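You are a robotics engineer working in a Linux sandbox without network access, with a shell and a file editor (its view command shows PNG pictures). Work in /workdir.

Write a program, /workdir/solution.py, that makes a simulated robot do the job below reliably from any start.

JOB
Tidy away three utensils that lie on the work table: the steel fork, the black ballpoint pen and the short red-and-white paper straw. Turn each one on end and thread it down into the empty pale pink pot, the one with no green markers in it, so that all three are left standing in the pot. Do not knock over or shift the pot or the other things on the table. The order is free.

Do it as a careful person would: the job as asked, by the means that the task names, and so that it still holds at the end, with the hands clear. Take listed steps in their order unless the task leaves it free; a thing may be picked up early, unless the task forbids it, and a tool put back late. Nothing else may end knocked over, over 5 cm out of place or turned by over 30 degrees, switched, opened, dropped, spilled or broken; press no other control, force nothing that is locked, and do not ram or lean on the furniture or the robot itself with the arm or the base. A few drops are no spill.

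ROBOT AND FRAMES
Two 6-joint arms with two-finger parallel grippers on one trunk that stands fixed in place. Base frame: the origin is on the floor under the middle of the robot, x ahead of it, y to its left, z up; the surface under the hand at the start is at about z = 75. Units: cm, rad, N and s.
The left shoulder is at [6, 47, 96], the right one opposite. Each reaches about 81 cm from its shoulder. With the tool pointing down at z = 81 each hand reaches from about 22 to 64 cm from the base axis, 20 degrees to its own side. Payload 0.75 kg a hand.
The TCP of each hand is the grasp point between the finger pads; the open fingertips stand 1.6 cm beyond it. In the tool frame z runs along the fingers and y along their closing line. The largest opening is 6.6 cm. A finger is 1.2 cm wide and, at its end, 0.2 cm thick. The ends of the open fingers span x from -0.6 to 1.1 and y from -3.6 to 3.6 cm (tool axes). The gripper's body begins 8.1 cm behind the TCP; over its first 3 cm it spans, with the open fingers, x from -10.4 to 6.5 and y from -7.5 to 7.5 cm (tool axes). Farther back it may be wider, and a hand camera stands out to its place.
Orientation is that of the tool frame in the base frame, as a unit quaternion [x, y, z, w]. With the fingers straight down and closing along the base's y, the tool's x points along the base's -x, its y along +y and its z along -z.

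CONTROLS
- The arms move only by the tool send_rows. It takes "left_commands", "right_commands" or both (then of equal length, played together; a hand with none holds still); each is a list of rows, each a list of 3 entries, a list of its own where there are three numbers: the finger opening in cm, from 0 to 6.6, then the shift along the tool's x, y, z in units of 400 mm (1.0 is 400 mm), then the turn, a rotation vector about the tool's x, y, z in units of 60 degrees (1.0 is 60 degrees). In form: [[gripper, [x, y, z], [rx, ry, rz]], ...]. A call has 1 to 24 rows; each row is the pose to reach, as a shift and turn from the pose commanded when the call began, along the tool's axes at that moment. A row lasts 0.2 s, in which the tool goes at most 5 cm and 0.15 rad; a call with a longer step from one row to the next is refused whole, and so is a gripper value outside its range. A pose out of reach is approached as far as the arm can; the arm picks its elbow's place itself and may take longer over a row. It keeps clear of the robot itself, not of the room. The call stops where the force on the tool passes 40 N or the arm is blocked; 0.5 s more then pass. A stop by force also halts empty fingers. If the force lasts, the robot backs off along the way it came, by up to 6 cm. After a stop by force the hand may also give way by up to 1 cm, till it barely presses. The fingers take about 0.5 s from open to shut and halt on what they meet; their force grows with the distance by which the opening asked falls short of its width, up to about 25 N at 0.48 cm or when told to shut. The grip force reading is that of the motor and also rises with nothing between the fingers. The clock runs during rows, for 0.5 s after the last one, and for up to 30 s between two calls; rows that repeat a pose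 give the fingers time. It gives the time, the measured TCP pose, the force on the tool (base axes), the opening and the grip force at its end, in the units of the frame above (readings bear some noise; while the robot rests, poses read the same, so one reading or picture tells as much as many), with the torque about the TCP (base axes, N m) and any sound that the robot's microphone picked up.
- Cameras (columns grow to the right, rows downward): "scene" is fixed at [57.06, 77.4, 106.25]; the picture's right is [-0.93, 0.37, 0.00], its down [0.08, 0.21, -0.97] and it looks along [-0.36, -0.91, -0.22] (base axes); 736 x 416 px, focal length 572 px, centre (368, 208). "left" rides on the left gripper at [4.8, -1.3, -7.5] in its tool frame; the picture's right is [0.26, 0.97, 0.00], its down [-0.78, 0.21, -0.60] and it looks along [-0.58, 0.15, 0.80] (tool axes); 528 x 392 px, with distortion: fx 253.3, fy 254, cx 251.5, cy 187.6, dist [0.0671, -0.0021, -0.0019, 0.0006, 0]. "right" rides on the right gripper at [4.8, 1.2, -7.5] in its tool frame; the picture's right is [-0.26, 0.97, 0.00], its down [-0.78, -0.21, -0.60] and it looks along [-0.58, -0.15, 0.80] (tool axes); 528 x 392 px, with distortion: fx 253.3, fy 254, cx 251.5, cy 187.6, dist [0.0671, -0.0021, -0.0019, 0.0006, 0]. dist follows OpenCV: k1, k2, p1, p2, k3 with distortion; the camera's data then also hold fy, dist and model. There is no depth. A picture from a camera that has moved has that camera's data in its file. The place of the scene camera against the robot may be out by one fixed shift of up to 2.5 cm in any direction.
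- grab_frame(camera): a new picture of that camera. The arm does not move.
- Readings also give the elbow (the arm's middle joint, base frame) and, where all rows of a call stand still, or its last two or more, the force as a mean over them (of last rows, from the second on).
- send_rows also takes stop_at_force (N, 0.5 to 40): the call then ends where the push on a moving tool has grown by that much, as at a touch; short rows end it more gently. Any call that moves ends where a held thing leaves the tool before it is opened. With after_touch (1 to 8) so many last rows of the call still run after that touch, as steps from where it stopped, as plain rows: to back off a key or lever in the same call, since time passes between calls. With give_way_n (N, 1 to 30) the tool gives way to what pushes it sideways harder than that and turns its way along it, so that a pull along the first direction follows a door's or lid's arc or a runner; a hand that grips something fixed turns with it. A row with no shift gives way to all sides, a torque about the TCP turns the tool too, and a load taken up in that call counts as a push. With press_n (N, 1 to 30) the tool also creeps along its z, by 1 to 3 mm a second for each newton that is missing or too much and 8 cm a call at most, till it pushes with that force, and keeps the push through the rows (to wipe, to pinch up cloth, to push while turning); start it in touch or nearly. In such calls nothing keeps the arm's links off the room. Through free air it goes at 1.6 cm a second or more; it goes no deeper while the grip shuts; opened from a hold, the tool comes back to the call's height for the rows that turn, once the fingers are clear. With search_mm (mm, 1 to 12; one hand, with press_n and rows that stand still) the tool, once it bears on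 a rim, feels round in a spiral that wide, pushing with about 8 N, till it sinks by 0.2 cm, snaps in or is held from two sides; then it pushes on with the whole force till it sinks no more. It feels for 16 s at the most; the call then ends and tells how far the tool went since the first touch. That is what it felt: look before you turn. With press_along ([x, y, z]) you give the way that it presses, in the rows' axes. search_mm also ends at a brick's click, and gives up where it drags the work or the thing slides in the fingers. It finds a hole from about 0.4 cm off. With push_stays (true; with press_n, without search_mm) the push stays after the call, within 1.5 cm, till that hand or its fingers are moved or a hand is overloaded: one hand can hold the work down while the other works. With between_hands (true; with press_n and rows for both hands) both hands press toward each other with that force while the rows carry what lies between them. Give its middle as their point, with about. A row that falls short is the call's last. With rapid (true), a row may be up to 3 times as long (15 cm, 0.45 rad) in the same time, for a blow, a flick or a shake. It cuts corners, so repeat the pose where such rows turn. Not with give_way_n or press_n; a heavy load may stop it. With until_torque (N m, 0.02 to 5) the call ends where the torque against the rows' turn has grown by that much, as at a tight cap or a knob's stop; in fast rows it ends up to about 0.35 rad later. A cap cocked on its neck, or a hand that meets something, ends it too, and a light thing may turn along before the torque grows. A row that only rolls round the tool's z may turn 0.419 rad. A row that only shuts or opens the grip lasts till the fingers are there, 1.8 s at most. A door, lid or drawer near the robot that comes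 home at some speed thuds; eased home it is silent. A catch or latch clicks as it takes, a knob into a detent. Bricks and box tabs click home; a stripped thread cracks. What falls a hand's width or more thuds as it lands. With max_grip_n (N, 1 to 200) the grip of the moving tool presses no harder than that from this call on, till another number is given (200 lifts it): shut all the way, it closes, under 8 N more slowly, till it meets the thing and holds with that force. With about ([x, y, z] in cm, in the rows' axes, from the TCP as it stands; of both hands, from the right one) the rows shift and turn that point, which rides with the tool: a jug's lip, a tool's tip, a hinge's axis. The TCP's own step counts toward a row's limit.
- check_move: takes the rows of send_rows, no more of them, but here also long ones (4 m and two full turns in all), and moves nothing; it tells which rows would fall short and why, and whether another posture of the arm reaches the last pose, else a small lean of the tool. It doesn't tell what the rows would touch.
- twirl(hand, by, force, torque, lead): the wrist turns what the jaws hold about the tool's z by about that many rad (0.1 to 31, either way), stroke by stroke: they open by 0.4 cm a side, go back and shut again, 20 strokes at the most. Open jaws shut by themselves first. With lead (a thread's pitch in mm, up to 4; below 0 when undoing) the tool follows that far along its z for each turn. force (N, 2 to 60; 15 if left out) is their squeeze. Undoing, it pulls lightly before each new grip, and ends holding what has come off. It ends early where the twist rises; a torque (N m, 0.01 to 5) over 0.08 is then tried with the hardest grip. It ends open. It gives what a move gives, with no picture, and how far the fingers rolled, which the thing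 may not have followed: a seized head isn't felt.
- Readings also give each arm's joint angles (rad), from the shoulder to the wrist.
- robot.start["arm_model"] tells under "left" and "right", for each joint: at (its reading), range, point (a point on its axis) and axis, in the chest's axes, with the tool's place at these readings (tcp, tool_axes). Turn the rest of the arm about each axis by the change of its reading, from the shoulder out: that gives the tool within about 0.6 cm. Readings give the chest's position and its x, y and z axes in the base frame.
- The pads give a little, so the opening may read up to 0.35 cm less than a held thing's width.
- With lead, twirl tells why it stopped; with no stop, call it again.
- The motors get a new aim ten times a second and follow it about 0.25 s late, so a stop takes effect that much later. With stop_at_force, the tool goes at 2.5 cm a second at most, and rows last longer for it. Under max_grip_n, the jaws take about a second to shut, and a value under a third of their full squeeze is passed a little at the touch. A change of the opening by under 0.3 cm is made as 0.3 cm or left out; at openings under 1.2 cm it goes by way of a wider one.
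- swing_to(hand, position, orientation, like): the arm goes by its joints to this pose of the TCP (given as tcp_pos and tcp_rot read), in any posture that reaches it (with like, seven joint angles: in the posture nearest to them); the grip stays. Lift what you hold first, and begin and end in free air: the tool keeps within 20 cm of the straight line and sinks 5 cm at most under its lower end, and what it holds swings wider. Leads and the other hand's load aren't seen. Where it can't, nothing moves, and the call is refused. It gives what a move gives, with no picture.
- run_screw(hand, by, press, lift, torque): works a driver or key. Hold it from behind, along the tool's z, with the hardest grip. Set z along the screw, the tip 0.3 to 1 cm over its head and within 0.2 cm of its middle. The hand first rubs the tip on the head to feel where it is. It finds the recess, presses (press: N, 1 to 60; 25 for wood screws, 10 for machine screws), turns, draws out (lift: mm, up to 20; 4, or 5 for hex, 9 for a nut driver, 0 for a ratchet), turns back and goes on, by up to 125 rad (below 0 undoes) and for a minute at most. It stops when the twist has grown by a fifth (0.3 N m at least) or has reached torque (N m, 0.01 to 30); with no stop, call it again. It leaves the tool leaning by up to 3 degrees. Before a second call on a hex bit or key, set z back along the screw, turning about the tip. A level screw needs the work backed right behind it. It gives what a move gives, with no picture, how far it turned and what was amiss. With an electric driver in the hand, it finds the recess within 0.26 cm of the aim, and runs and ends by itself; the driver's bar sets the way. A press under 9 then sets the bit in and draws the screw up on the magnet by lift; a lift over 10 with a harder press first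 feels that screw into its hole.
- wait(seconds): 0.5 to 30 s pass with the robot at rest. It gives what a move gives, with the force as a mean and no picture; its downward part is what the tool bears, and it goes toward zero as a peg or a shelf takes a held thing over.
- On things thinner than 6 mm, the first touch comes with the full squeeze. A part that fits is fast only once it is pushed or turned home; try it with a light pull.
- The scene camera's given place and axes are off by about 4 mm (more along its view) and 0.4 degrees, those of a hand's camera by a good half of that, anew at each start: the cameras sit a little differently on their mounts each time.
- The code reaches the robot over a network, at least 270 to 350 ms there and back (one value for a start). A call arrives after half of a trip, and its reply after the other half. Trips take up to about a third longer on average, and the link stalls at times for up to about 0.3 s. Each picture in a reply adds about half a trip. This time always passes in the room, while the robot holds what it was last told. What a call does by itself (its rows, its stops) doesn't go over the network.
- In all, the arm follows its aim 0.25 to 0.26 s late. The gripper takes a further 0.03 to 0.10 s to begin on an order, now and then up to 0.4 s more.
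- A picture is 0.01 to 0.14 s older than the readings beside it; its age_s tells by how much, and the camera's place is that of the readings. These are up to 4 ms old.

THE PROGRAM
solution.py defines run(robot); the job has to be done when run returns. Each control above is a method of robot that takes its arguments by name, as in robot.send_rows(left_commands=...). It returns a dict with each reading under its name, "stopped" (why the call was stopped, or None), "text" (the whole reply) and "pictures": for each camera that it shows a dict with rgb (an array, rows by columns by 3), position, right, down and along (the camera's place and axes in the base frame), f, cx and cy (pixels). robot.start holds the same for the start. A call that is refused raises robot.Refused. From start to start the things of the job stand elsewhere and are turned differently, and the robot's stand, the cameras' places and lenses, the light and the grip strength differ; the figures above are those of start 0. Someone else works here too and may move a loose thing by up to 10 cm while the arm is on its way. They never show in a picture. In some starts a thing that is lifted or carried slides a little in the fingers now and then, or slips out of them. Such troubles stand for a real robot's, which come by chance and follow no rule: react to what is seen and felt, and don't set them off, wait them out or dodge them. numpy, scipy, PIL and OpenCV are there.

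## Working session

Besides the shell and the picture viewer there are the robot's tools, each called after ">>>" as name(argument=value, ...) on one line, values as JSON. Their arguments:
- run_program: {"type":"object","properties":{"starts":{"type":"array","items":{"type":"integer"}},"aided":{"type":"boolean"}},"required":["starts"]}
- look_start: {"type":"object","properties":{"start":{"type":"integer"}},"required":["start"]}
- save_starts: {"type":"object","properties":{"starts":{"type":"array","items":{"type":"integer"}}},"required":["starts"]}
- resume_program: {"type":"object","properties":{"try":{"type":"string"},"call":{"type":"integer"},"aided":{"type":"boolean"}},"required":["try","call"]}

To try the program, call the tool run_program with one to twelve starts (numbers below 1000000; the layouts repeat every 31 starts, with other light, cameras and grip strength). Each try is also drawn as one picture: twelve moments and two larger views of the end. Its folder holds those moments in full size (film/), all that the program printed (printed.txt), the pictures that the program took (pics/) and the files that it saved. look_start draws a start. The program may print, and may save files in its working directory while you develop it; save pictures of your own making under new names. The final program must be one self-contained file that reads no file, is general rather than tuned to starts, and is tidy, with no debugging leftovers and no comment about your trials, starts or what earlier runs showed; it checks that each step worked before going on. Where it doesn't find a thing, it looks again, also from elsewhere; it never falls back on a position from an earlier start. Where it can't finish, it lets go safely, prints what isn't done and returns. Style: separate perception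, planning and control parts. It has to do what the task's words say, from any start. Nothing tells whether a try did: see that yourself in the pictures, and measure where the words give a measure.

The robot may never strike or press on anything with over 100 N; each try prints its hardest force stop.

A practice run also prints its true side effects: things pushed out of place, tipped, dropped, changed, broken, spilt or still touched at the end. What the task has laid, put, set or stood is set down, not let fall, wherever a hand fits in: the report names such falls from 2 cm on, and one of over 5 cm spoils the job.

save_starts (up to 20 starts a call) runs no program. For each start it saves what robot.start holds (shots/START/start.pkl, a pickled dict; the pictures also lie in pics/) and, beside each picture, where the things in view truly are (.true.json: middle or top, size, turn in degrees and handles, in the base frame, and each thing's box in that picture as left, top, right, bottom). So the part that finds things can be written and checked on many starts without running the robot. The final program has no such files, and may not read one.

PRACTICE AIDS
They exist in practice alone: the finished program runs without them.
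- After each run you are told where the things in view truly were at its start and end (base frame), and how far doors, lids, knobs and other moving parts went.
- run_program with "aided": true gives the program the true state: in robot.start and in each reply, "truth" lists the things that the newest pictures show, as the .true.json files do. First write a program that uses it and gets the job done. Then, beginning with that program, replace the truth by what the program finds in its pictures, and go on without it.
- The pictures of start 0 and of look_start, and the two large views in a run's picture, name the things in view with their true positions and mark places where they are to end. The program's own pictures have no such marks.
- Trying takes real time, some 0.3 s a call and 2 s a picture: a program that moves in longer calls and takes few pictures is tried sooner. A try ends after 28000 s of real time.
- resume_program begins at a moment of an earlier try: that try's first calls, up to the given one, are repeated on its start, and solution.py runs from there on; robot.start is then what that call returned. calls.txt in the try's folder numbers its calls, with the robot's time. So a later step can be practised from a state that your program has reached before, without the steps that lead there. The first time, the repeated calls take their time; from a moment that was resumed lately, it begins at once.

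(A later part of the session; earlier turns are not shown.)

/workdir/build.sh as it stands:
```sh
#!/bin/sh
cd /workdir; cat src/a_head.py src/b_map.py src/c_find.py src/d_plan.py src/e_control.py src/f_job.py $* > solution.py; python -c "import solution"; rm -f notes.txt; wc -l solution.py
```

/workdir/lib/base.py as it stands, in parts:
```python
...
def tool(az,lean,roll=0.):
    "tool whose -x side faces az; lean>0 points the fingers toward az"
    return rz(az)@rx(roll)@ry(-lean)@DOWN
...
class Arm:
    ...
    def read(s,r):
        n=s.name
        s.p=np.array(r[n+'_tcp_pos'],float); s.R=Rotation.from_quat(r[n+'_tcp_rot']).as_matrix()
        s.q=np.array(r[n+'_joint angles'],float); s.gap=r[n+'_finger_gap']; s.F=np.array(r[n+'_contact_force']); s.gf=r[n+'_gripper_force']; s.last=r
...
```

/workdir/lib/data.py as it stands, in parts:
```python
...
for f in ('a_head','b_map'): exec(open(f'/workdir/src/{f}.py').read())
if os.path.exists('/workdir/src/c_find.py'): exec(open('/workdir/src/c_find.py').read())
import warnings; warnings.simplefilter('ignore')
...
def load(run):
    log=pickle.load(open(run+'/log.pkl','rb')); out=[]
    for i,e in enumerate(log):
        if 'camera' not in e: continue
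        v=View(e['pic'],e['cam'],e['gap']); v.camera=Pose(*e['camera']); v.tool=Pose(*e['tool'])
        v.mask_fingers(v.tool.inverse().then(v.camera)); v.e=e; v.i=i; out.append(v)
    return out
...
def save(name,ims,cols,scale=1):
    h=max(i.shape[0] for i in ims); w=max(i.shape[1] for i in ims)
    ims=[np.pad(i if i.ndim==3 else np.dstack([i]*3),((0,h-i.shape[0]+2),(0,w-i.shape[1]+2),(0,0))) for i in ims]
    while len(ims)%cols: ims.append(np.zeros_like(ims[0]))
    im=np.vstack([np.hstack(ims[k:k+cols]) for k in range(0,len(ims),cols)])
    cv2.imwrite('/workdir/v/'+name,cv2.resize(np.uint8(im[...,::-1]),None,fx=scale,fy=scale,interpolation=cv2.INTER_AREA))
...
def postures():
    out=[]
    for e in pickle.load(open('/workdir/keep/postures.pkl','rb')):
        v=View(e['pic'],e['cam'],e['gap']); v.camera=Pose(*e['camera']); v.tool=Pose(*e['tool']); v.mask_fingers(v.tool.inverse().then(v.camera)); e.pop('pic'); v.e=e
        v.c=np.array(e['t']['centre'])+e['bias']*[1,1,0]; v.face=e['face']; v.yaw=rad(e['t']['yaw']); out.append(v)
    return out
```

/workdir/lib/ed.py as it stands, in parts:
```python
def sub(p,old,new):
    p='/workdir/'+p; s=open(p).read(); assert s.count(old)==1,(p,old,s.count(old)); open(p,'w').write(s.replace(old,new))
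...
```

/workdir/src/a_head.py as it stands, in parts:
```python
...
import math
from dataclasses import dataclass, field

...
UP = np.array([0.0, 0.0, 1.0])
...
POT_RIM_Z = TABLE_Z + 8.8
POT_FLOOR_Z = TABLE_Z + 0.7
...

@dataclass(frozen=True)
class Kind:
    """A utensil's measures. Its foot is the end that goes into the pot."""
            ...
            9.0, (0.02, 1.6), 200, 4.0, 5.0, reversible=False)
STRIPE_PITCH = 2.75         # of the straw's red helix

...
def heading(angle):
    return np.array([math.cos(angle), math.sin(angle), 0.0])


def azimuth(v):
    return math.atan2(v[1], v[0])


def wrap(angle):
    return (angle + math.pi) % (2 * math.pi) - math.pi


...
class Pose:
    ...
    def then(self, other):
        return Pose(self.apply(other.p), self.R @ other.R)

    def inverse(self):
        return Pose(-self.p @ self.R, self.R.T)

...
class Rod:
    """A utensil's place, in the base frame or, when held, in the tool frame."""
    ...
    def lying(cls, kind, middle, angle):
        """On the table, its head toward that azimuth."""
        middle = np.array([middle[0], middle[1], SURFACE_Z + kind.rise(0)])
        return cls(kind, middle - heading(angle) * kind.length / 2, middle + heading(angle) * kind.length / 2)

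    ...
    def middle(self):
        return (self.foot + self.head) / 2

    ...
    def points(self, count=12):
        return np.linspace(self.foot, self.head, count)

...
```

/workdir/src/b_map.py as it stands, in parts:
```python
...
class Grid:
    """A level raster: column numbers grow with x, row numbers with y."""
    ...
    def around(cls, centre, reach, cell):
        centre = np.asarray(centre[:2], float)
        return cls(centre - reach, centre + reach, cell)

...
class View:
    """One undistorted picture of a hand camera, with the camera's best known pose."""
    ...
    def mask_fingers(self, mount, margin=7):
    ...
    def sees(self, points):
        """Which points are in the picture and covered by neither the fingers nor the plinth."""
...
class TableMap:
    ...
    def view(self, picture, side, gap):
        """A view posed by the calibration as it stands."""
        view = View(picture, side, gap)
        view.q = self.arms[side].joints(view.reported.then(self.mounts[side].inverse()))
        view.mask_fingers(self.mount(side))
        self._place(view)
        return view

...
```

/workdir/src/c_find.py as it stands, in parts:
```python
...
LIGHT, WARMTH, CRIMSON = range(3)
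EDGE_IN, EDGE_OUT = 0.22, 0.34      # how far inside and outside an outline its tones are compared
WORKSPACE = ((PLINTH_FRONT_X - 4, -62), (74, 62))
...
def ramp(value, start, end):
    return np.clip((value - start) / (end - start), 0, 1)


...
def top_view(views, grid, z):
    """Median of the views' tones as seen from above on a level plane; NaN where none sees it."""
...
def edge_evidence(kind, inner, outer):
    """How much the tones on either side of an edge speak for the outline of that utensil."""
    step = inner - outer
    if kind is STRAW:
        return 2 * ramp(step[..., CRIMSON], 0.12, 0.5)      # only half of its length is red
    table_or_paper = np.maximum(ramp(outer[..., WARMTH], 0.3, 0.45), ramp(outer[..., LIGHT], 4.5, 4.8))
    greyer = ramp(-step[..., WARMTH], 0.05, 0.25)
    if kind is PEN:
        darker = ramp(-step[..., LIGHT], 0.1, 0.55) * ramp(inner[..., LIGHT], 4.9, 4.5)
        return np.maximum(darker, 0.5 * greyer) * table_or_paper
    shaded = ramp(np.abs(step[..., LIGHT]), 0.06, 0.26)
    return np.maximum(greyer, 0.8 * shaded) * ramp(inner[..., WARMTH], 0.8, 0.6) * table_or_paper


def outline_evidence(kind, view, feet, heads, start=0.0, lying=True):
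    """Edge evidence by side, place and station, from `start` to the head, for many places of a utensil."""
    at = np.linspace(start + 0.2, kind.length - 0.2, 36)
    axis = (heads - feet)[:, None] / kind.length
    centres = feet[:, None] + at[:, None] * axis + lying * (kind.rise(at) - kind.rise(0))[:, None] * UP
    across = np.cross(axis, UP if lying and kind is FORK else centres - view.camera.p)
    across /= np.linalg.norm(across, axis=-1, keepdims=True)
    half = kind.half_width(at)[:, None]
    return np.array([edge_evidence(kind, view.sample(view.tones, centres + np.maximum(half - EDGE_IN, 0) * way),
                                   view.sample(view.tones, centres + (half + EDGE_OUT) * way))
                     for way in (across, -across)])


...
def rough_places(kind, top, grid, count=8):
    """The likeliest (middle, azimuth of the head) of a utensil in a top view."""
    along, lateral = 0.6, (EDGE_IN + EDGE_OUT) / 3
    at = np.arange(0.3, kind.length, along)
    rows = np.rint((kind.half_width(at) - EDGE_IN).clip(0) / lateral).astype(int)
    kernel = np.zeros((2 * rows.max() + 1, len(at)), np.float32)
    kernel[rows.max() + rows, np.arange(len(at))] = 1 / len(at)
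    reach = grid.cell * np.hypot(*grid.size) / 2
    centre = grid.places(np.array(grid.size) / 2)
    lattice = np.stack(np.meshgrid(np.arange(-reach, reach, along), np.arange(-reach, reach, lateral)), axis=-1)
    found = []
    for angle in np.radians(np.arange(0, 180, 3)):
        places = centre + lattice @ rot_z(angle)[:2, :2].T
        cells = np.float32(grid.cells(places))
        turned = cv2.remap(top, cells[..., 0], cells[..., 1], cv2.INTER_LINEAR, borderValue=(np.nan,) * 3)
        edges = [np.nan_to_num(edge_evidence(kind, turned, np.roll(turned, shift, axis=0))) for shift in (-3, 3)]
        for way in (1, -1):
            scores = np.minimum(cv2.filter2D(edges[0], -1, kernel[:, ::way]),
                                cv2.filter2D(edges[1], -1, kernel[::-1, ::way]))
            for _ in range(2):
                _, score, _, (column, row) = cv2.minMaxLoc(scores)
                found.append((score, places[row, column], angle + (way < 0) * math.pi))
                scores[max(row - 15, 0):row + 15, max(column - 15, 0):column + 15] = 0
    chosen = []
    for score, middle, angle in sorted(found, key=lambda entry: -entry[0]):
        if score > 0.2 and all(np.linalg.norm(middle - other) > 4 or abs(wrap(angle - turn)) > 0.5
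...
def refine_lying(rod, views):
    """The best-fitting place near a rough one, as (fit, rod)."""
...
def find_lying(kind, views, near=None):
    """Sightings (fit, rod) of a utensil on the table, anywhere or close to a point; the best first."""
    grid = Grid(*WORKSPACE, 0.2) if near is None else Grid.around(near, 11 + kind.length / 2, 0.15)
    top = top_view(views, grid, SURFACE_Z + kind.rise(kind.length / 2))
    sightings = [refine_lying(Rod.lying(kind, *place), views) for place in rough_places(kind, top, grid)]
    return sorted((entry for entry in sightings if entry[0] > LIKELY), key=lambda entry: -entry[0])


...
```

View /workdir/v/post.png

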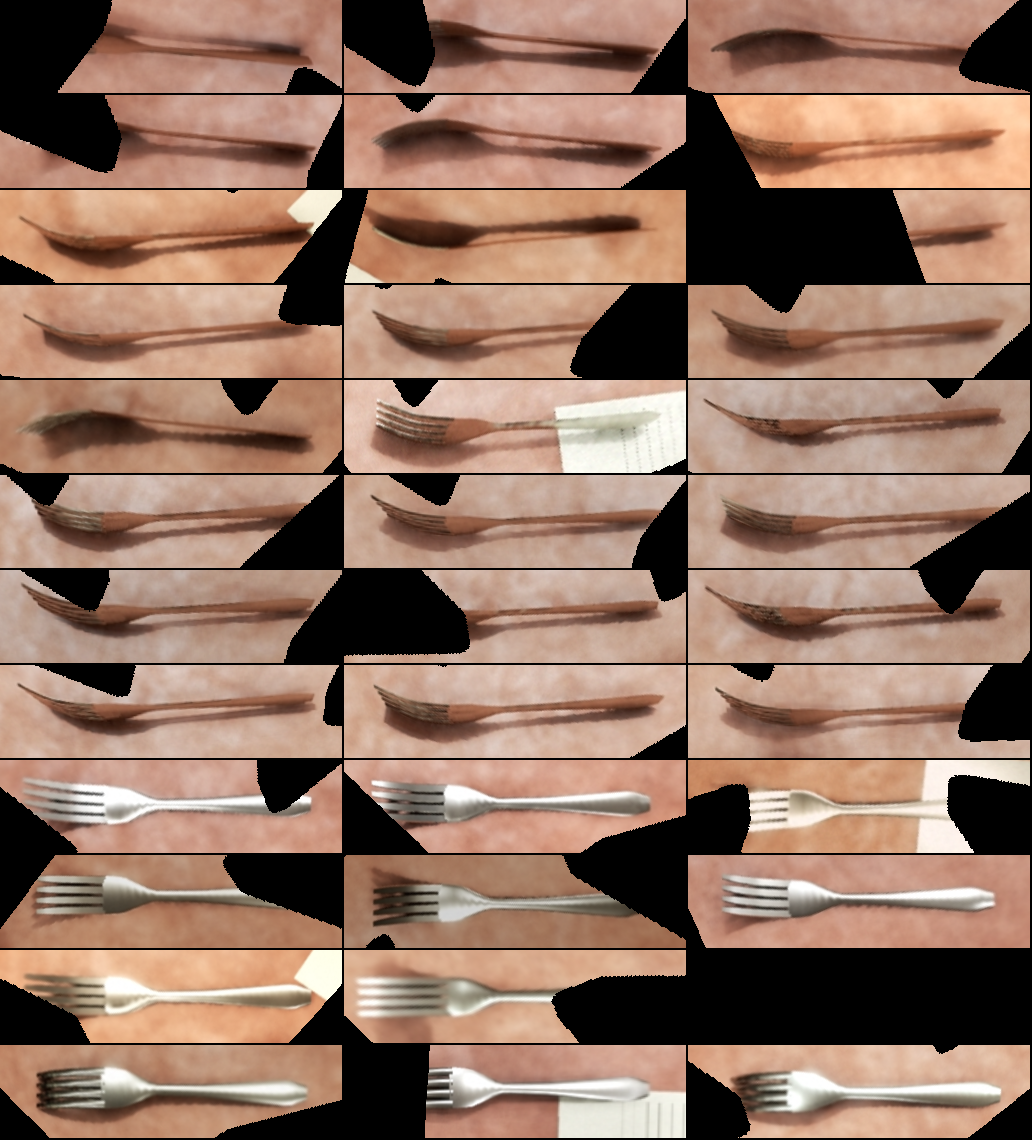

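```bash
cd /workdir; mkdir -p keep/v2; cp src/* keep/v2/; cat lib/ed.py; python - <<'E'
import sys; sys.path.insert(0,'lib'); from ed import *
A='src/a_head.py'
sub(A,"from dataclasses import dataclass, field","from dataclasses import dataclass, field, replace")
s=open(A).read()
a=s.index("@dataclass(frozen=True)\nclass Kind"); b=s.index("STRIPE_PITCH =")
s=s[:a]+'''@dataclass(frozen=True, eq=False)
class Kind:
    """A utensil's measures and the way it rests. Its foot is the end that goes into the pot.

    Kinds of one name are equal: they are the same utensil, resting on another side.
    """
    name: str
    profile: tuple          # (distance from the foot, half width, curl away from its axis)
    rest: tuple             # height of the axis at the foot, and its slope
    hold: float             # from the foot to the grip
    gaps: tuple             # finger gaps that mean it is held, by its edges or its faces
    squeeze: float          # N
    opening: float          # finger gap for the approach
    stiffness: float        # reluctance to let the closing fingers turn it
    curl: tuple = (0, 0)    # the way it curls: to its left, and up

    def __eq__(self, other):
        return isinstance(other, Kind) and self.name == other.name

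    def __hash__(self):
        return hash(self.name)

    @property
    def length(self):
        return self.profile[-1][0]

    @property
    def radius(self):
        """Half the width of the part that enters the pot."""
        return max(half for at, half, _ in self.profile if at < POT_RIM_Z - POT_FLOOR_Z)

    @property
    def reversible(self):
        return not any(self.curl)

    @property
    def on_edge(self):
        return self.curl[0] != 0

    @property
    def release(self):
        """Finger gap for letting go."""
        return round(2 * self.half_width(self.hold) + 1.85, 1)

    def half_width(self, at):
        return np.interp(at, *np.array(self.profile).T[:2])

    def bow(self, at):
        return self.curl[0] * np.interp(at, *np.array(self.profile).T[::2])

    def rise(self, at):
        return self.rest[0] + self.rest[1] * at + self.curl[1] * np.interp(at, *np.array(self.profile).T[::2])


STRAW = Kind("straw", ((0, 0.35, 0), (10.2, 0.35, 0)),
             rest=(0.35, 0), hold=8.6, gaps=(0.3, 1.1), squeeze=8, opening=3.0, stiffness=1.0)
PEN = Kind("pen", ((0, 0.1, 0), (1.3, 0.4, 0), (12.5, 0.4, 0), (12.8, 0.46, 0), (15.5, 0.33, 0)),
           rest=(0.42, 0), hold=9.2, gaps=(0.3, 1.3), squeeze=200, opening=3.0, stiffness=1.5)
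FORK = Kind("fork", ((0, 0.3, 0), (0.7, 0.6, 0), (1.7, 0.77, 0), (5, 0.55, 0), (8, 0.38, 0), (10, 0.33, 0),
                     (11, 0.65, 0), (12, 1.15, 0.04), (13, 1.3, 0.06), (15, 1.3, 0.2), (16.5, 1.17, 0.62),
                     (18.2, 1.0, 1.41)),
            rest=(0.15, 0.083), hold=9.0, gaps=(0.02, 2.9), squeeze=200, opening=4.0, stiffness=5.0, curl=(0, -1))
FALLEN_FORKS = (replace(FORK, rest=(0.1, 0), hold=16.3, opening=4.8, curl=(0, 1)),    # only the tines are off the table
                replace(FORK, rest=(0.7, 0.043), opening=4.8, curl=(1, 0)),
                replace(FORK, rest=(0.7, 0.043), opening=4.8, curl=(-1, 0)))
'''+s[b:]
open(A,'w').write(s)
C='src/c_find.py'
sub(C,"""    shaded = ramp(np.abs(step[..., LIGHT]), 0.06, 0.26)
""","""    if kind.on_edge:                                        # it mirrors the table
        return np.maximum(ramp(-step[..., LIGHT], 0.04, 0.22), ramp(step[..., WARMTH], 0.04, 0.18)) * table_or_paper
    shaded = ramp(np.abs(step[..., LIGHT]), 0.06, 0.26)
""")
sub(C,"""    centres = feet[:, None] + at[:, None] * axis + lying * (kind.rise(at) - kind.rise(0))[:, None] * UP
    across = np.cross(axis, UP if lying and kind is FORK else centres - view.camera.p)
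    across /= np.linalg.norm(across, axis=-1, keepdims=True)
    half = kind.half_width(at)[:, None]
""","""    offsets = (kind.rise(at) - kind.rise(0))[:, None] * UP + kind.bow(at)[:, None] * np.cross(UP, axis)
    centres = feet[:, None] + at[:, None] * axis + lying * offsets
    across = np.cross(axis, UP if lying and kind.curl[1] else centres - view.camera.p)
    across /= np.linalg.norm(across, axis=-1, keepdims=True)
    half = kind.half_width(at)[:, None]
    if lying and kind.on_edge:
        half = half * np.abs(across[..., 2:]) + 0.1
""")
sub(C,"""    rows = np.rint((kind.half_width(at) - EDGE_IN).clip(0) / lateral).astype(int)
""","""    rows = np.rint((kind.half_width(at) * (not kind.on_edge) - EDGE_IN).clip(0) / lateral).astype(int)
""")
E
cat > lib/t33.py <<'E'
import sys
sys.path.insert(0,'lib'); from data import *
V=postures(); ims=[]; KS=(FORK,)+FALLEN_FORKS
import collections; R=collections.defaultdict(list)
for v in V:
    if v.e.get('tag')!='look' or v.e['run'][:3]=='019': continue
    true=Rod.lying(FORK,v.c,v.yaw+math.pi)
    if v.sees(true.points()).mean()<0.8: continue
    res=[]
    for k in KS:
        f=find_lying(k,[v],v.c+[1,-2,0]); res.append(f[0] if f else (0,None))
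    best=int(np.argmax([r[0] for r in res])); r=res[best][1]
    if r is None: print(v.face,v.e['run'],v.e['n'],'none'); continue
    d=r.middle-v.c; u=-true.footward
    print(v.face,v.e['run'],v.e['n'],np.array([r[0] for r in res]),best,'along %.1f side %.1f ang %.0f'%(d@u,d@np.cross(UP,u),math.degrees(wrap(azimuth(r.footward)-v.yaw))))
E
time python lib/t33.py | sort > /tmp/o.txt; grep edge /tmp/o.txt; grep -v edge /tmp/o.txt | awk '{print $1, $(NF-6)}' | sort | uniq -c
```

```text
def sub(p,old,new):
    p='/workdir/'+p; s=open(p).read(); assert s.count(old)==1,(p,old,s.count(old)); open(p,'w').write(s.replace(old,new))
def between(p,a,b,new):
    p='/workdir/'+p; s=open(p).read(); i=s.index(a); j=s.index(b,i); open(p,'w').write(s[:i]+new+s[j:])
edge 020_start63 194 [0.51 0.52 0.79 0.74] 2 along 0.1 side -0.1 ang 5
edge 021_start63 223 [0.52 0.52 0.79 0.73] 2 along 0.0 side -0.6 ang 0
edge 021_start63 270 [0.55 0.54 0.77 0.82] 3 along -0.3 side -0.3 ang -174
edge 021_start63 272 [0.37 0.38 0.8  0.92] 3 along -0.2 side -0.1 ang 4
edge 021_start63 370 [0.6  0.66 0.85 0.83] 2 along 0.2 side -0.5 ang 4
edge 021_start63 372 [0.45 0.49 0.93 0.91] 2 along -0.1 side -0.2 ang 5
edge 021_start68 146 [0.   0.   0.96 0.88] 2 along -1.7 side -0.8 ang -7
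edge 021_start68 149 [0.   0.   0.98 0.85] 2 along -0.0 side -0.7 ang -5
edge 021_start68 364 [0.   0.   0.91 0.84] 2 along 0.3 side 0.4 ang -4
edge 021_start68 366 [0.   0.   0.83 0.78] 2 along 1.5 side 0.3 ang -4
edge 021_start68 92 [0.   0.   0.78 0.85] 3 along -0.5 side -0.2 ang -5
edge 021_start68 94 [0.   0.   0.61 0.58] 2 along 0.1 side -0.2 ang 175
edge 021_start69 221 [0.   0.   0.75 0.62] 2 along -0.0 side -0.0 ang -5
edge 021_start69 273 [0.4  0.42 0.86 0.8 ] 2 along 0.2 side -0.2 ang -6
edge 021_start69 275 [0.   0.36 0.95 0.84] 2 along -0.3 side -0.8 ang -6
edge 021_start69 321 [0.37 0.36 0.87 0.74] 2 along -1.1 side -0.6 ang -7
edge 021_start69 367 [0.51 0.55 0.95 0.89] 2 along -0.4 side -0.3 ang -6
edge 021_start69 369 [0.48 0.38 0.83 0.73] 2 along 0.2 side -0.6 ang -6
edge 021_start71 528 [0.38 0.36 0.79 0.79] 2 along -0.1 side -0.5 ang 5
edge 021_start71 530 [0.36 0.35 0.9  0.89] 2 along -0.9 side -0.6 ang 4
edge 021_start73 122 [0.45 0.45 0.88 0.79] 2 along -0.4 side 0.2 ang -4
edge 021_start73 124 [0.41 0.43 0.84 0.83] 2 along -1.4 side -0.4 ang -8
edge 021_start73 165 [0.66 0.64 0.81 0.74] 2 along 0.3 side -0.8 ang -5
edge 021_start73 167 [0.51 0.56 0.87 0.75] 2 along -1.1 side -0.6 ang -7
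edge 021_start73 210 [0.55 0.57 0.94 0.88] 2 along -0.8 side -0.1 ang -5
edge 021_start73 213 [0.4  0.41 0.95 0.88] 2 along -0.6 side -0.4 ang -6
edge 021_start73 253 [0.6  0.67 0.92 0.89] 2 along 0.1 side -0.1 ang -5
edge 021_start73 255 [0.54 0.54 0.94 0.89] 2 along -0.1 side -0.3 ang -5
edge 021_start73 300 [0.46 0.46 0.85 0.78] 2 along -2.0 side 0.4 ang 177
edge 021_start73 302 [0.46 0.51 0.78 0.72] 2 along -0.0 side 0.3 ang -2
edge 021_start73 341 [0.43 0.44 0.86 0.75] 2 along -1.1 side -0.5 ang -6
edge 021_start73 388 [0.5  0.57 0.84 0.8 ] 2 along -0.2 side 0.1 ang -4
edge 021_start73 391 [0.4  0.4  0.89 0.79] 2 along -1.4 side -0.3 ang -7
edge 021_start73 432 [0.55 0.57 0.84 0.78] 2 along -1.5 side 0.3 ang 175
edge 021_start73 434 [0.45 0.47 0.87 0.83] 2 along -1.1 side -0.5 ang -7
edge 021_start73 483 [0.56 0.61 0.82 0.91] 3 along -0.7 side 0.1 ang -4
edge 021_start73 485 [0.55 0.59 0.83 0.88] 3 along -0.3 side 0.1 ang -3
edge 021_start73 534 [0.45 0.47 0.96 0.85] 2 along -0.8 side -0.2 ang -4
edge 021_start73 72 [0.6  0.57 0.65 0.66] 3 along 1.4 side -0.3 ang -4
edge 021_start73 74 [0.52 0.5  0.87 0.77] 2 along 1.1 side -0.7 ang -5
     31 down 0
      9 down 1
      6 up 0
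     81 up 1
      1 up 2
      1 up 3
real	5m19.755s
user	5m15.867s
sys	0m4.814s
```

```bash
cd /workdir; cat > lib/t34.py <<'E'
import sys
sys.path.insert(0,'lib'); from data import *
for run,bias in (('019_start75',(0.68,0.03,0)),('019_start77',(0.04,-0.14,0)),('019_start81',(0.04,0.35,0))):
    log=pickle.load(open(f'runs/{run}/log.pkl','rb')); done=0
    for i,e in enumerate(log):
        if e.get('tag')=='look' and 'pic' in log[i-13] and log[i-13]['cam']=='left' and all(x.get('tag') is None for x in log[i-13:i]) and done<3:
            vs=[]
            for x in log[i-13:i+1]:
                v=View(x['pic'],x['cam'],x['gap']); v.camera=Pose(*x['camera']); v.tool=Pose(*x['tool']); v.mask_fingers(v.tool.inverse().then(v.camera)); vs.append(v)
            c=np.array(e['truth']['fork']['centre'])+bias; done+=1; t=time.time()
            res=sorted([(f,r,j) for j,k in enumerate((FORK,)+FALLEN_FORKS) for f,r in find_lying(k,vs)],key=lambda x:-x[0])
            print(run,e['n'],'%.1fs'%(time.time()-t),' '.join('%d:%.2f%s'%(j,f,'*' if np.linalg.norm(r.middle-c)<3 else '(%.0f,%.0f)'%tuple(r.middle[:2])) for f,r,j in res[:14]))
E
python lib/t34.py
```

```text
019_start75 116 8.8s 2:0.87(40,37) 2:0.86(40,35) 3:0.85(40,35) 3:0.85(40,37) 2:0.82(18,34) 3:0.79(18,33) 3:0.73(18,-40) 3:0.72(18,-31) 2:0.70(18,-39) 3:0.65(18,-39) 2:0.64(18,-40) 3:0.64(18,-33) 2:0.63(18,-33) 2:0.61(19,-32)
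019_start75 162 8.3s 2:0.85(40,36) 2:0.83(40,35) 3:0.83(40,35) 3:0.82(39,36) 3:0.81(19,-2) 2:0.68(19,-1) 3:0.64(19,-4) 2:0.62(19,-2) 3:0.55(18,1) 1:0.53(48,29) 2:0.52(18,1) 0:0.49(48,28) 0:0.40(47,30) 0:0.38(71,-42)
019_start75 208 8.2s 3:0.79(18,18) 3:0.79(19,25) 2:0.79(18,18) 2:0.76(18,23) 3:0.76(18,7) 2:0.76(18,8) 3:0.75(19,-4) 2:0.69(18,18) 3:0.69(18,16) 3:0.68(18,8) 2:0.68(18,-4) 2:0.67(18,7) 3:0.67(18,23) 2:0.67(19,24)
019_start77 409 8.2s 3:0.80(35,33) 2:0.77(35,33) 2:0.77(36,35) 3:0.75(36,34) 0:0.41(48,26) 0:0.41(71,-37) 1:0.40(72,-38)
019_start77 451 8.4s 3:0.80* 3:0.79* 2:0.76* 2:0.65* 2:0.62(35,33) 3:0.58(35,33) 2:0.55(35,32) 3:0.51(35,33) 0:0.47(73,17) 0:0.43(72,12) 1:0.42(47,26) 0:0.41(67,-56) 1:0.40(72,-42) 1:0.38(72,17)
019_start77 493 7.9s 0:0.41(72,12) 0:0.38(70,-43) 1:0.35(71,-41)
019_start81 154 7.9s 3:0.86(29,26) 2:0.86(29,26) 2:0.82(28,27) 3:0.80(28,27) 1:0.56(72,13) 1:0.39(72,4) 0:0.38(70,-44) 1:0.36(57,32) 1:0.36(57,32) 0:0.36(73,24) 0:0.35(72,-40)
019_start81 196 7.6s 0:0.51(71,11) 1:0.47(72,-46) 1:0.46(72,11) 1:0.42(72,-47) 1:0.41(73,35) 0:0.41(71,-46) 1:0.39(68,-52) 0:0.38(72,-48) 3:0.37(18,-3)
019_start81 242 7.7s 0:0.43(47,23) 1:0.42(72,13) 0:0.42(72,9) 0:0.38(72,5) 0:0.37(71,-47) 1:0.36(71,-46)
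```

```bash
cd /workdir; cat > lib/t35.py <<'E'
import sys
sys.path.insert(0,'lib'); from data import *
S=[]
for run,bias in (('019_start75',(0.68,0.03,0)),('019_start77',(0.04,-0.14,0)),('019_start81',(0.04,0.35,0))):
    log=pickle.load(open(f'runs/{run}/log.pkl','rb')); done=0
    for i,e in enumerate(log):
        if e.get('tag')=='look' and 'pic' in log[i-13] and log[i-13]['cam']=='left' and all(x.get('tag') is None for x in log[i-13:i]) and done<3:
            done+=1; S.append((run,e['n'],np.array(e['truth']['fork']['centre'])+bias,e['truth']['fork']['yaw'],[{k:x[k] for k in ('pic','cam','gap','camera','tool')} for x in log[i-13:i+1]]))
pickle.dump(S,open('keep/edge_surveys.pkl','wb'))
E
python lib/t35.py; cat >> lib/data.py <<'E'
def mkview(x):
    v=View(x['pic'],x['cam'],x['gap']); v.camera=Pose(*x['camera']); v.tool=Pose(*x['tool']); v.mask_fingers(v.tool.inverse().then(v.camera)); return v
E
cat > lib/t36.py <<'E'
import sys
sys.path.insert(0,'lib'); from data import *
ims=[]
for run,n,c,yaw,xs in pickle.load(open('keep/edge_surveys.pkl','rb')):
    vs=[mkview(x) for x in xs]; g=Grid.around(c,12,0.15)
    P=c+np.linspace(-9,9,10)[:,None]*heading(rad(yaw)); print(run,n,[round(v.sees(P).mean(),1) for v in vs[7:]])
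    for z in (75.1,76.1):
        top=top_view(vs,g,z); ims.append(np.uint8(np.clip((np.nan_to_num(top[...,0])-np.nanmedian(top[...,0]))*250+160,0,255)))
save('et.png',ims,6)
E
python lib/t36.py
```

```text
019_start75 116 [np.float64(0.2), np.float64(1.0), np.float64(0.6), np.float64(0.4), np.float64(1.0), np.float64(1.0), np.float64(1.0)]
019_start75 162 [np.float64(1.0), np.float64(1.0), np.float64(0.0), np.float64(0.6), np.float64(0.3), np.float64(1.0), np.float64(0.7)]
019_start75 208 [np.float64(0.0), np.float64(1.0), np.float64(0.1), np.float64(0.6), np.float64(0.9), np.float64(1.0), np.float64(0.8)]
019_start77 409 [np.float64(0.1), np.float64(1.0), np.float64(0.6), np.float64(0.5), np.float64(1.0), np.float64(1.0), np.float64(1.0)]
019_start77 451 [np.float64(0.9), np.float64(1.0), np.float64(0.2), np.float64(0.8), np.float64(0.5), np.float64(1.0), np.float64(0.6)]
019_start77 493 [np.float64(0.0), np.float64(1.0), np.float64(0.3), np.float64(0.8), np.float64(1.0), np.float64(1.0), np.float64(0.6)]
019_start81 154 [np.float64(0.2), np.float64(0.6), np.float64(0.6), np.float64(0.3), np.float64(0.9), np.float64(0.5), np.float64(0.5)]
019_start81 196 [np.float64(0.1), np.float64(1.0), np.float64(0.4), np.float64(0.8), np.float64(0.7), np.float64(1.0), np.float64(1.0)]
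019_start81 242 [np.float64(0.0), np.float64(1.0), np.float64(0.5), np.float64(0.7), np.float64(1.0), np.float64(0.7), np.float64(0.9)]
```

View /workdir/v/et.png

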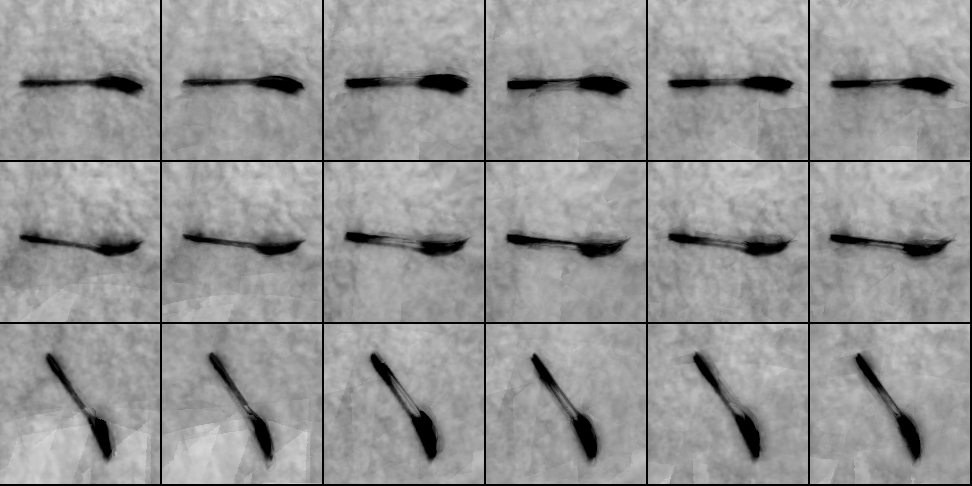

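```bash
cd /workdir; python - <<'E'
import sys; sys.path.insert(0,'lib'); from ed import *
C='src/c_find.py'
sub(C,"""    rows = np.rint((kind.half_width(at) * (not kind.on_edge) - EDGE_IN).clip(0) / lateral).astype(int)
""","""    share, stride = (0.5, 7) if kind.on_edge else (1, 3)        # on edge, it merges with its shadow
    rows = np.rint((share * kind.half_width(at) - EDGE_IN).clip(0) / lateral).astype(int)
""")
sub(C,"""        edges = [np.nan_to_num(edge_evidence(kind, turned, np.roll(turned, shift, axis=0))) for shift in (-3, 3)]
""","""        edges = [np.nan_to_num(edge_evidence(kind, turned, np.roll(turned, shift, axis=0)))
                 for shift in (-stride, stride)]
""")
E
cat > lib/t37.py <<'E'
import sys
sys.path.insert(0,'lib'); from data import *
for run,n,c,yaw,xs in pickle.load(open('keep/edge_surveys.pkl','rb')):
    vs=[mkview(x) for x in xs]; k=FALLEN_FORKS[1]; g=Grid(*WORKSPACE,0.2)
    top=top_view(vs,g,SURFACE_Z+k.rise(9))
    print(run,n,' '.join(('*%.0f'%math.degrees(wrap(a-rad(yaw)-math.pi)) if np.linalg.norm(m-c[:2])<3 else '(%.0f,%.0f)'%tuple(m)) for m,a in rough_places(k,top,g,16)))
    print('   ',[(j,round(f,2),round(np.linalg.norm(r.middle-c),1),round(math.degrees(wrap(azimuth(r.footward)-rad(yaw))))) for j,k in enumerate(FALLEN_FORKS[1:]) for f,r in find_lying(k,vs) if np.linalg.norm(r.middle-c)<4])
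E
python lib/t37.py | sed 's/np.float[0-9]*//g'
```

```text
019_start75 116 (18,-39) (18,35) (18,39) (19,-35) (19,33) (18,-36) (19,31) *0 (72,30) *177 (40,37) (40,36) (72,25) (71,-46) (71,-51) (68,-53)
    [(0, (0.85), (0.4), -3), (1, (0.7), (0.4), -2)]
019_start75 162 (71,30) (18,16) (71,28) (18,17) *-180 (18,12) *-3 (19,5) (19,23) (18,-26) (18,-25) (19,30) (39,37) (39,37) (19,31) (18,20)
    [(0, (0.77), (0.4), -5), (0, (0.57), (0.5), 176), (1, (0.64), (0.4), 178), (1, (0.61), (0.5), -4)]
019_start75 208 *177 (18,23) (71,29) (19,21) (18,-14) (18,8) *-3 (19,5) (19,-2) (19,29) (19,-6) (19,40) (40,36) (39,37) (70,13) (19,38)
    [(0, (0.73), (0.5), -3), (0, (0.71), (1.8), 175), (1, (0.7), (0.6), 178), (1, (0.7), (0.8), -3)]
019_start77 409 (18,-35) (18,38) (18,38) (18,-38) (71,29) (71,29) *3 *-177 (18,34) (71,-47) (36,33) (36,34) (71,-47) (70,-51) (18,33) (67,-52)
    [(0, (0.81), (0.5), 5), (1, (0.88), (0.5), 5)]
019_start77 451 (18,18) (18,25) (17,25) (71,28) (71,30) (18,11) (18,7) (17,29) (18,-3) *0 *-177 (17,15) (36,33) (35,33) (17,38) (18,48)
    []
019_start77 493 (18,24) (18,24) (18,-21) (18,-14) (71,30) (18,-26) (18,-5) *0 *-177 (18,-5) (35,34) (18,11) (35,33) (18,20) (69,-40) (71,32)
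    [(0, (0.66), (0.7), 3), (1, (0.65), (0.4), 3)]
019_start81 154 (18,-37) (18,36) (18,37) (71,25) (18,-34) *1 *178 (28,27) (27,27) (18,-32) (71,20) (73,-62) (73,-63) (71,28) (70,10) (71,-51)
    [(0, (0.84), (0.7), -2), (0, (0.54), (1.7), 176), (1, (0.71), (0.8), -1), (1, (0.48), (0.6), 178)]
019_start81 196 (71,24) (18,-8) (71,23) (18,-7) (18,25) (18,26) *-2 *178 (18,50) (18,16) (29,26) (27,27) (18,35) (18,20) (18,6) (25,28)
    [(0, (0.75), (1.1), 175), (0, (0.72), (0.4), -4), (1, (0.76), (0.6), -3), (1, (0.63), (0.4), 178)]
019_start81 242 (71,24) (18,-18) (71,25) (18,-14) (18,-13) (18,31) *1 (18,32) (18,37) (18,-24) *178 (18,46) (18,41) (18,17) (28,26) (28,27)
    [(0, (0.57), (0.5), -2), (1, (0.6), (0.6), 1)]
```

```bash
cd /workdir; cat > lib/t38.py <<'E'
import sys
sys.path.insert(0,'lib'); from data import *
V=[v for v in postures() if v.face=='edge' and v.e['run'][:3]!='019' and v.e.get('tag')=='look']
V=[v for v in V if v.sees(Rod.lying(FORK,v.c,v.yaw+math.pi).points()).mean()>0.8]
src=open('src/c_find.py').read()
for name,edits in (('base',[]),
  ('min.4',[("half * np.abs(across[..., 2:]) + 0.1","half * np.maximum(np.abs(across[..., 2:]),0.4) + 0.1")]),
  ('hyp.5',[("half * np.abs(across[..., 2:]) + 0.1","half * np.hypot(across[..., 2:],0.5)")]),
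  ('hyp.7',[("half * np.abs(across[..., 2:]) + 0.1","half * np.hypot(across[..., 2:],0.7)")]),
  ('hard',[("ramp(-step[..., LIGHT], 0.04, 0.22), ramp(step[..., WARMTH], 0.04, 0.18)","ramp(-step[..., LIGHT], 0.08, 0.35), ramp(step[..., WARMTH], 0.06, 0.25)")]),
  ('hard+hyp.5',[("half * np.abs(across[..., 2:]) + 0.1","half * np.hypot(across[..., 2:],0.5)"),("ramp(-step[..., LIGHT], 0.04, 0.22), ramp(step[..., WARMTH], 0.04, 0.18)","ramp(-step[..., LIGHT], 0.08, 0.35), ramp(step[..., WARMTH], 0.06, 0.25)")]),
  ):
    s=src
    for a,b in edits: assert a in s; s=s.replace(a,b)
    exec(s); out=[]
    for v in V:
        r=[max((refine_lying(Rod.lying(k,v.c,v.yaw+turn+d),[v]) for k in FALLEN_FORKS[1:] for d in (-0.06,0.06)),key=lambda x:x[0]) for turn in (math.pi,0)]
        d=r[0][1].middle-v.c; u=heading(v.yaw)
        out.append((r[0][0],r[0][0]-r[1][0],abs(d@u),abs(d@np.cross(UP,u))))
    out=np.array(out); print(name,'fit',np.percentile(out[:,0],[0,10,50]),'margin',np.percentile(out[:,1],[0,10,50]),'wrong',(out[:,1]<0).sum(),len(out),'along',np.percentile(out[:,2],[50,90,100]),'side',np.percentile(out[:,3],[50,90,100]))
E
time python lib/t38.py
```

```text
base fit [0.59 0.75 0.86] margin [-0.08 -0.02  0.06] wrong 6 40 along [0.27 0.51 1.12] side [0.26 0.57 0.67]
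min.4 fit [0.72 0.78 0.89] margin [-0.    0.03  0.11] wrong 1 40 along [0.33 0.65 1.24] side [0.27 0.6  0.71]
hyp.5 fit [0.76 0.8  0.89] margin [0.02 0.04 0.12] wrong 0 40 along [0.2  0.73 1.49] side [0.29 0.65 0.68]
hyp.7 fit [0.65 0.7  0.8 ] margin [-0.03  0.02  0.11] wrong 1 40 along [0.22 0.92 1.29] side [0.35 0.63 0.75]
hard fit [0.46 0.58 0.78] margin [-0.11 -0.04  0.05] wrong 9 40 along [0.26 0.67 0.94] side [0.26 0.6  0.66]
hard+hyp.5 fit [0.56 0.67 0.82] margin [-0.02  0.04  0.15] wrong 2 40 along [0.19 0.69 1.4 ] side [0.3  0.62 0.72]
real	0m44.126s
user	0m44.590s
sys	0m1.093s
```

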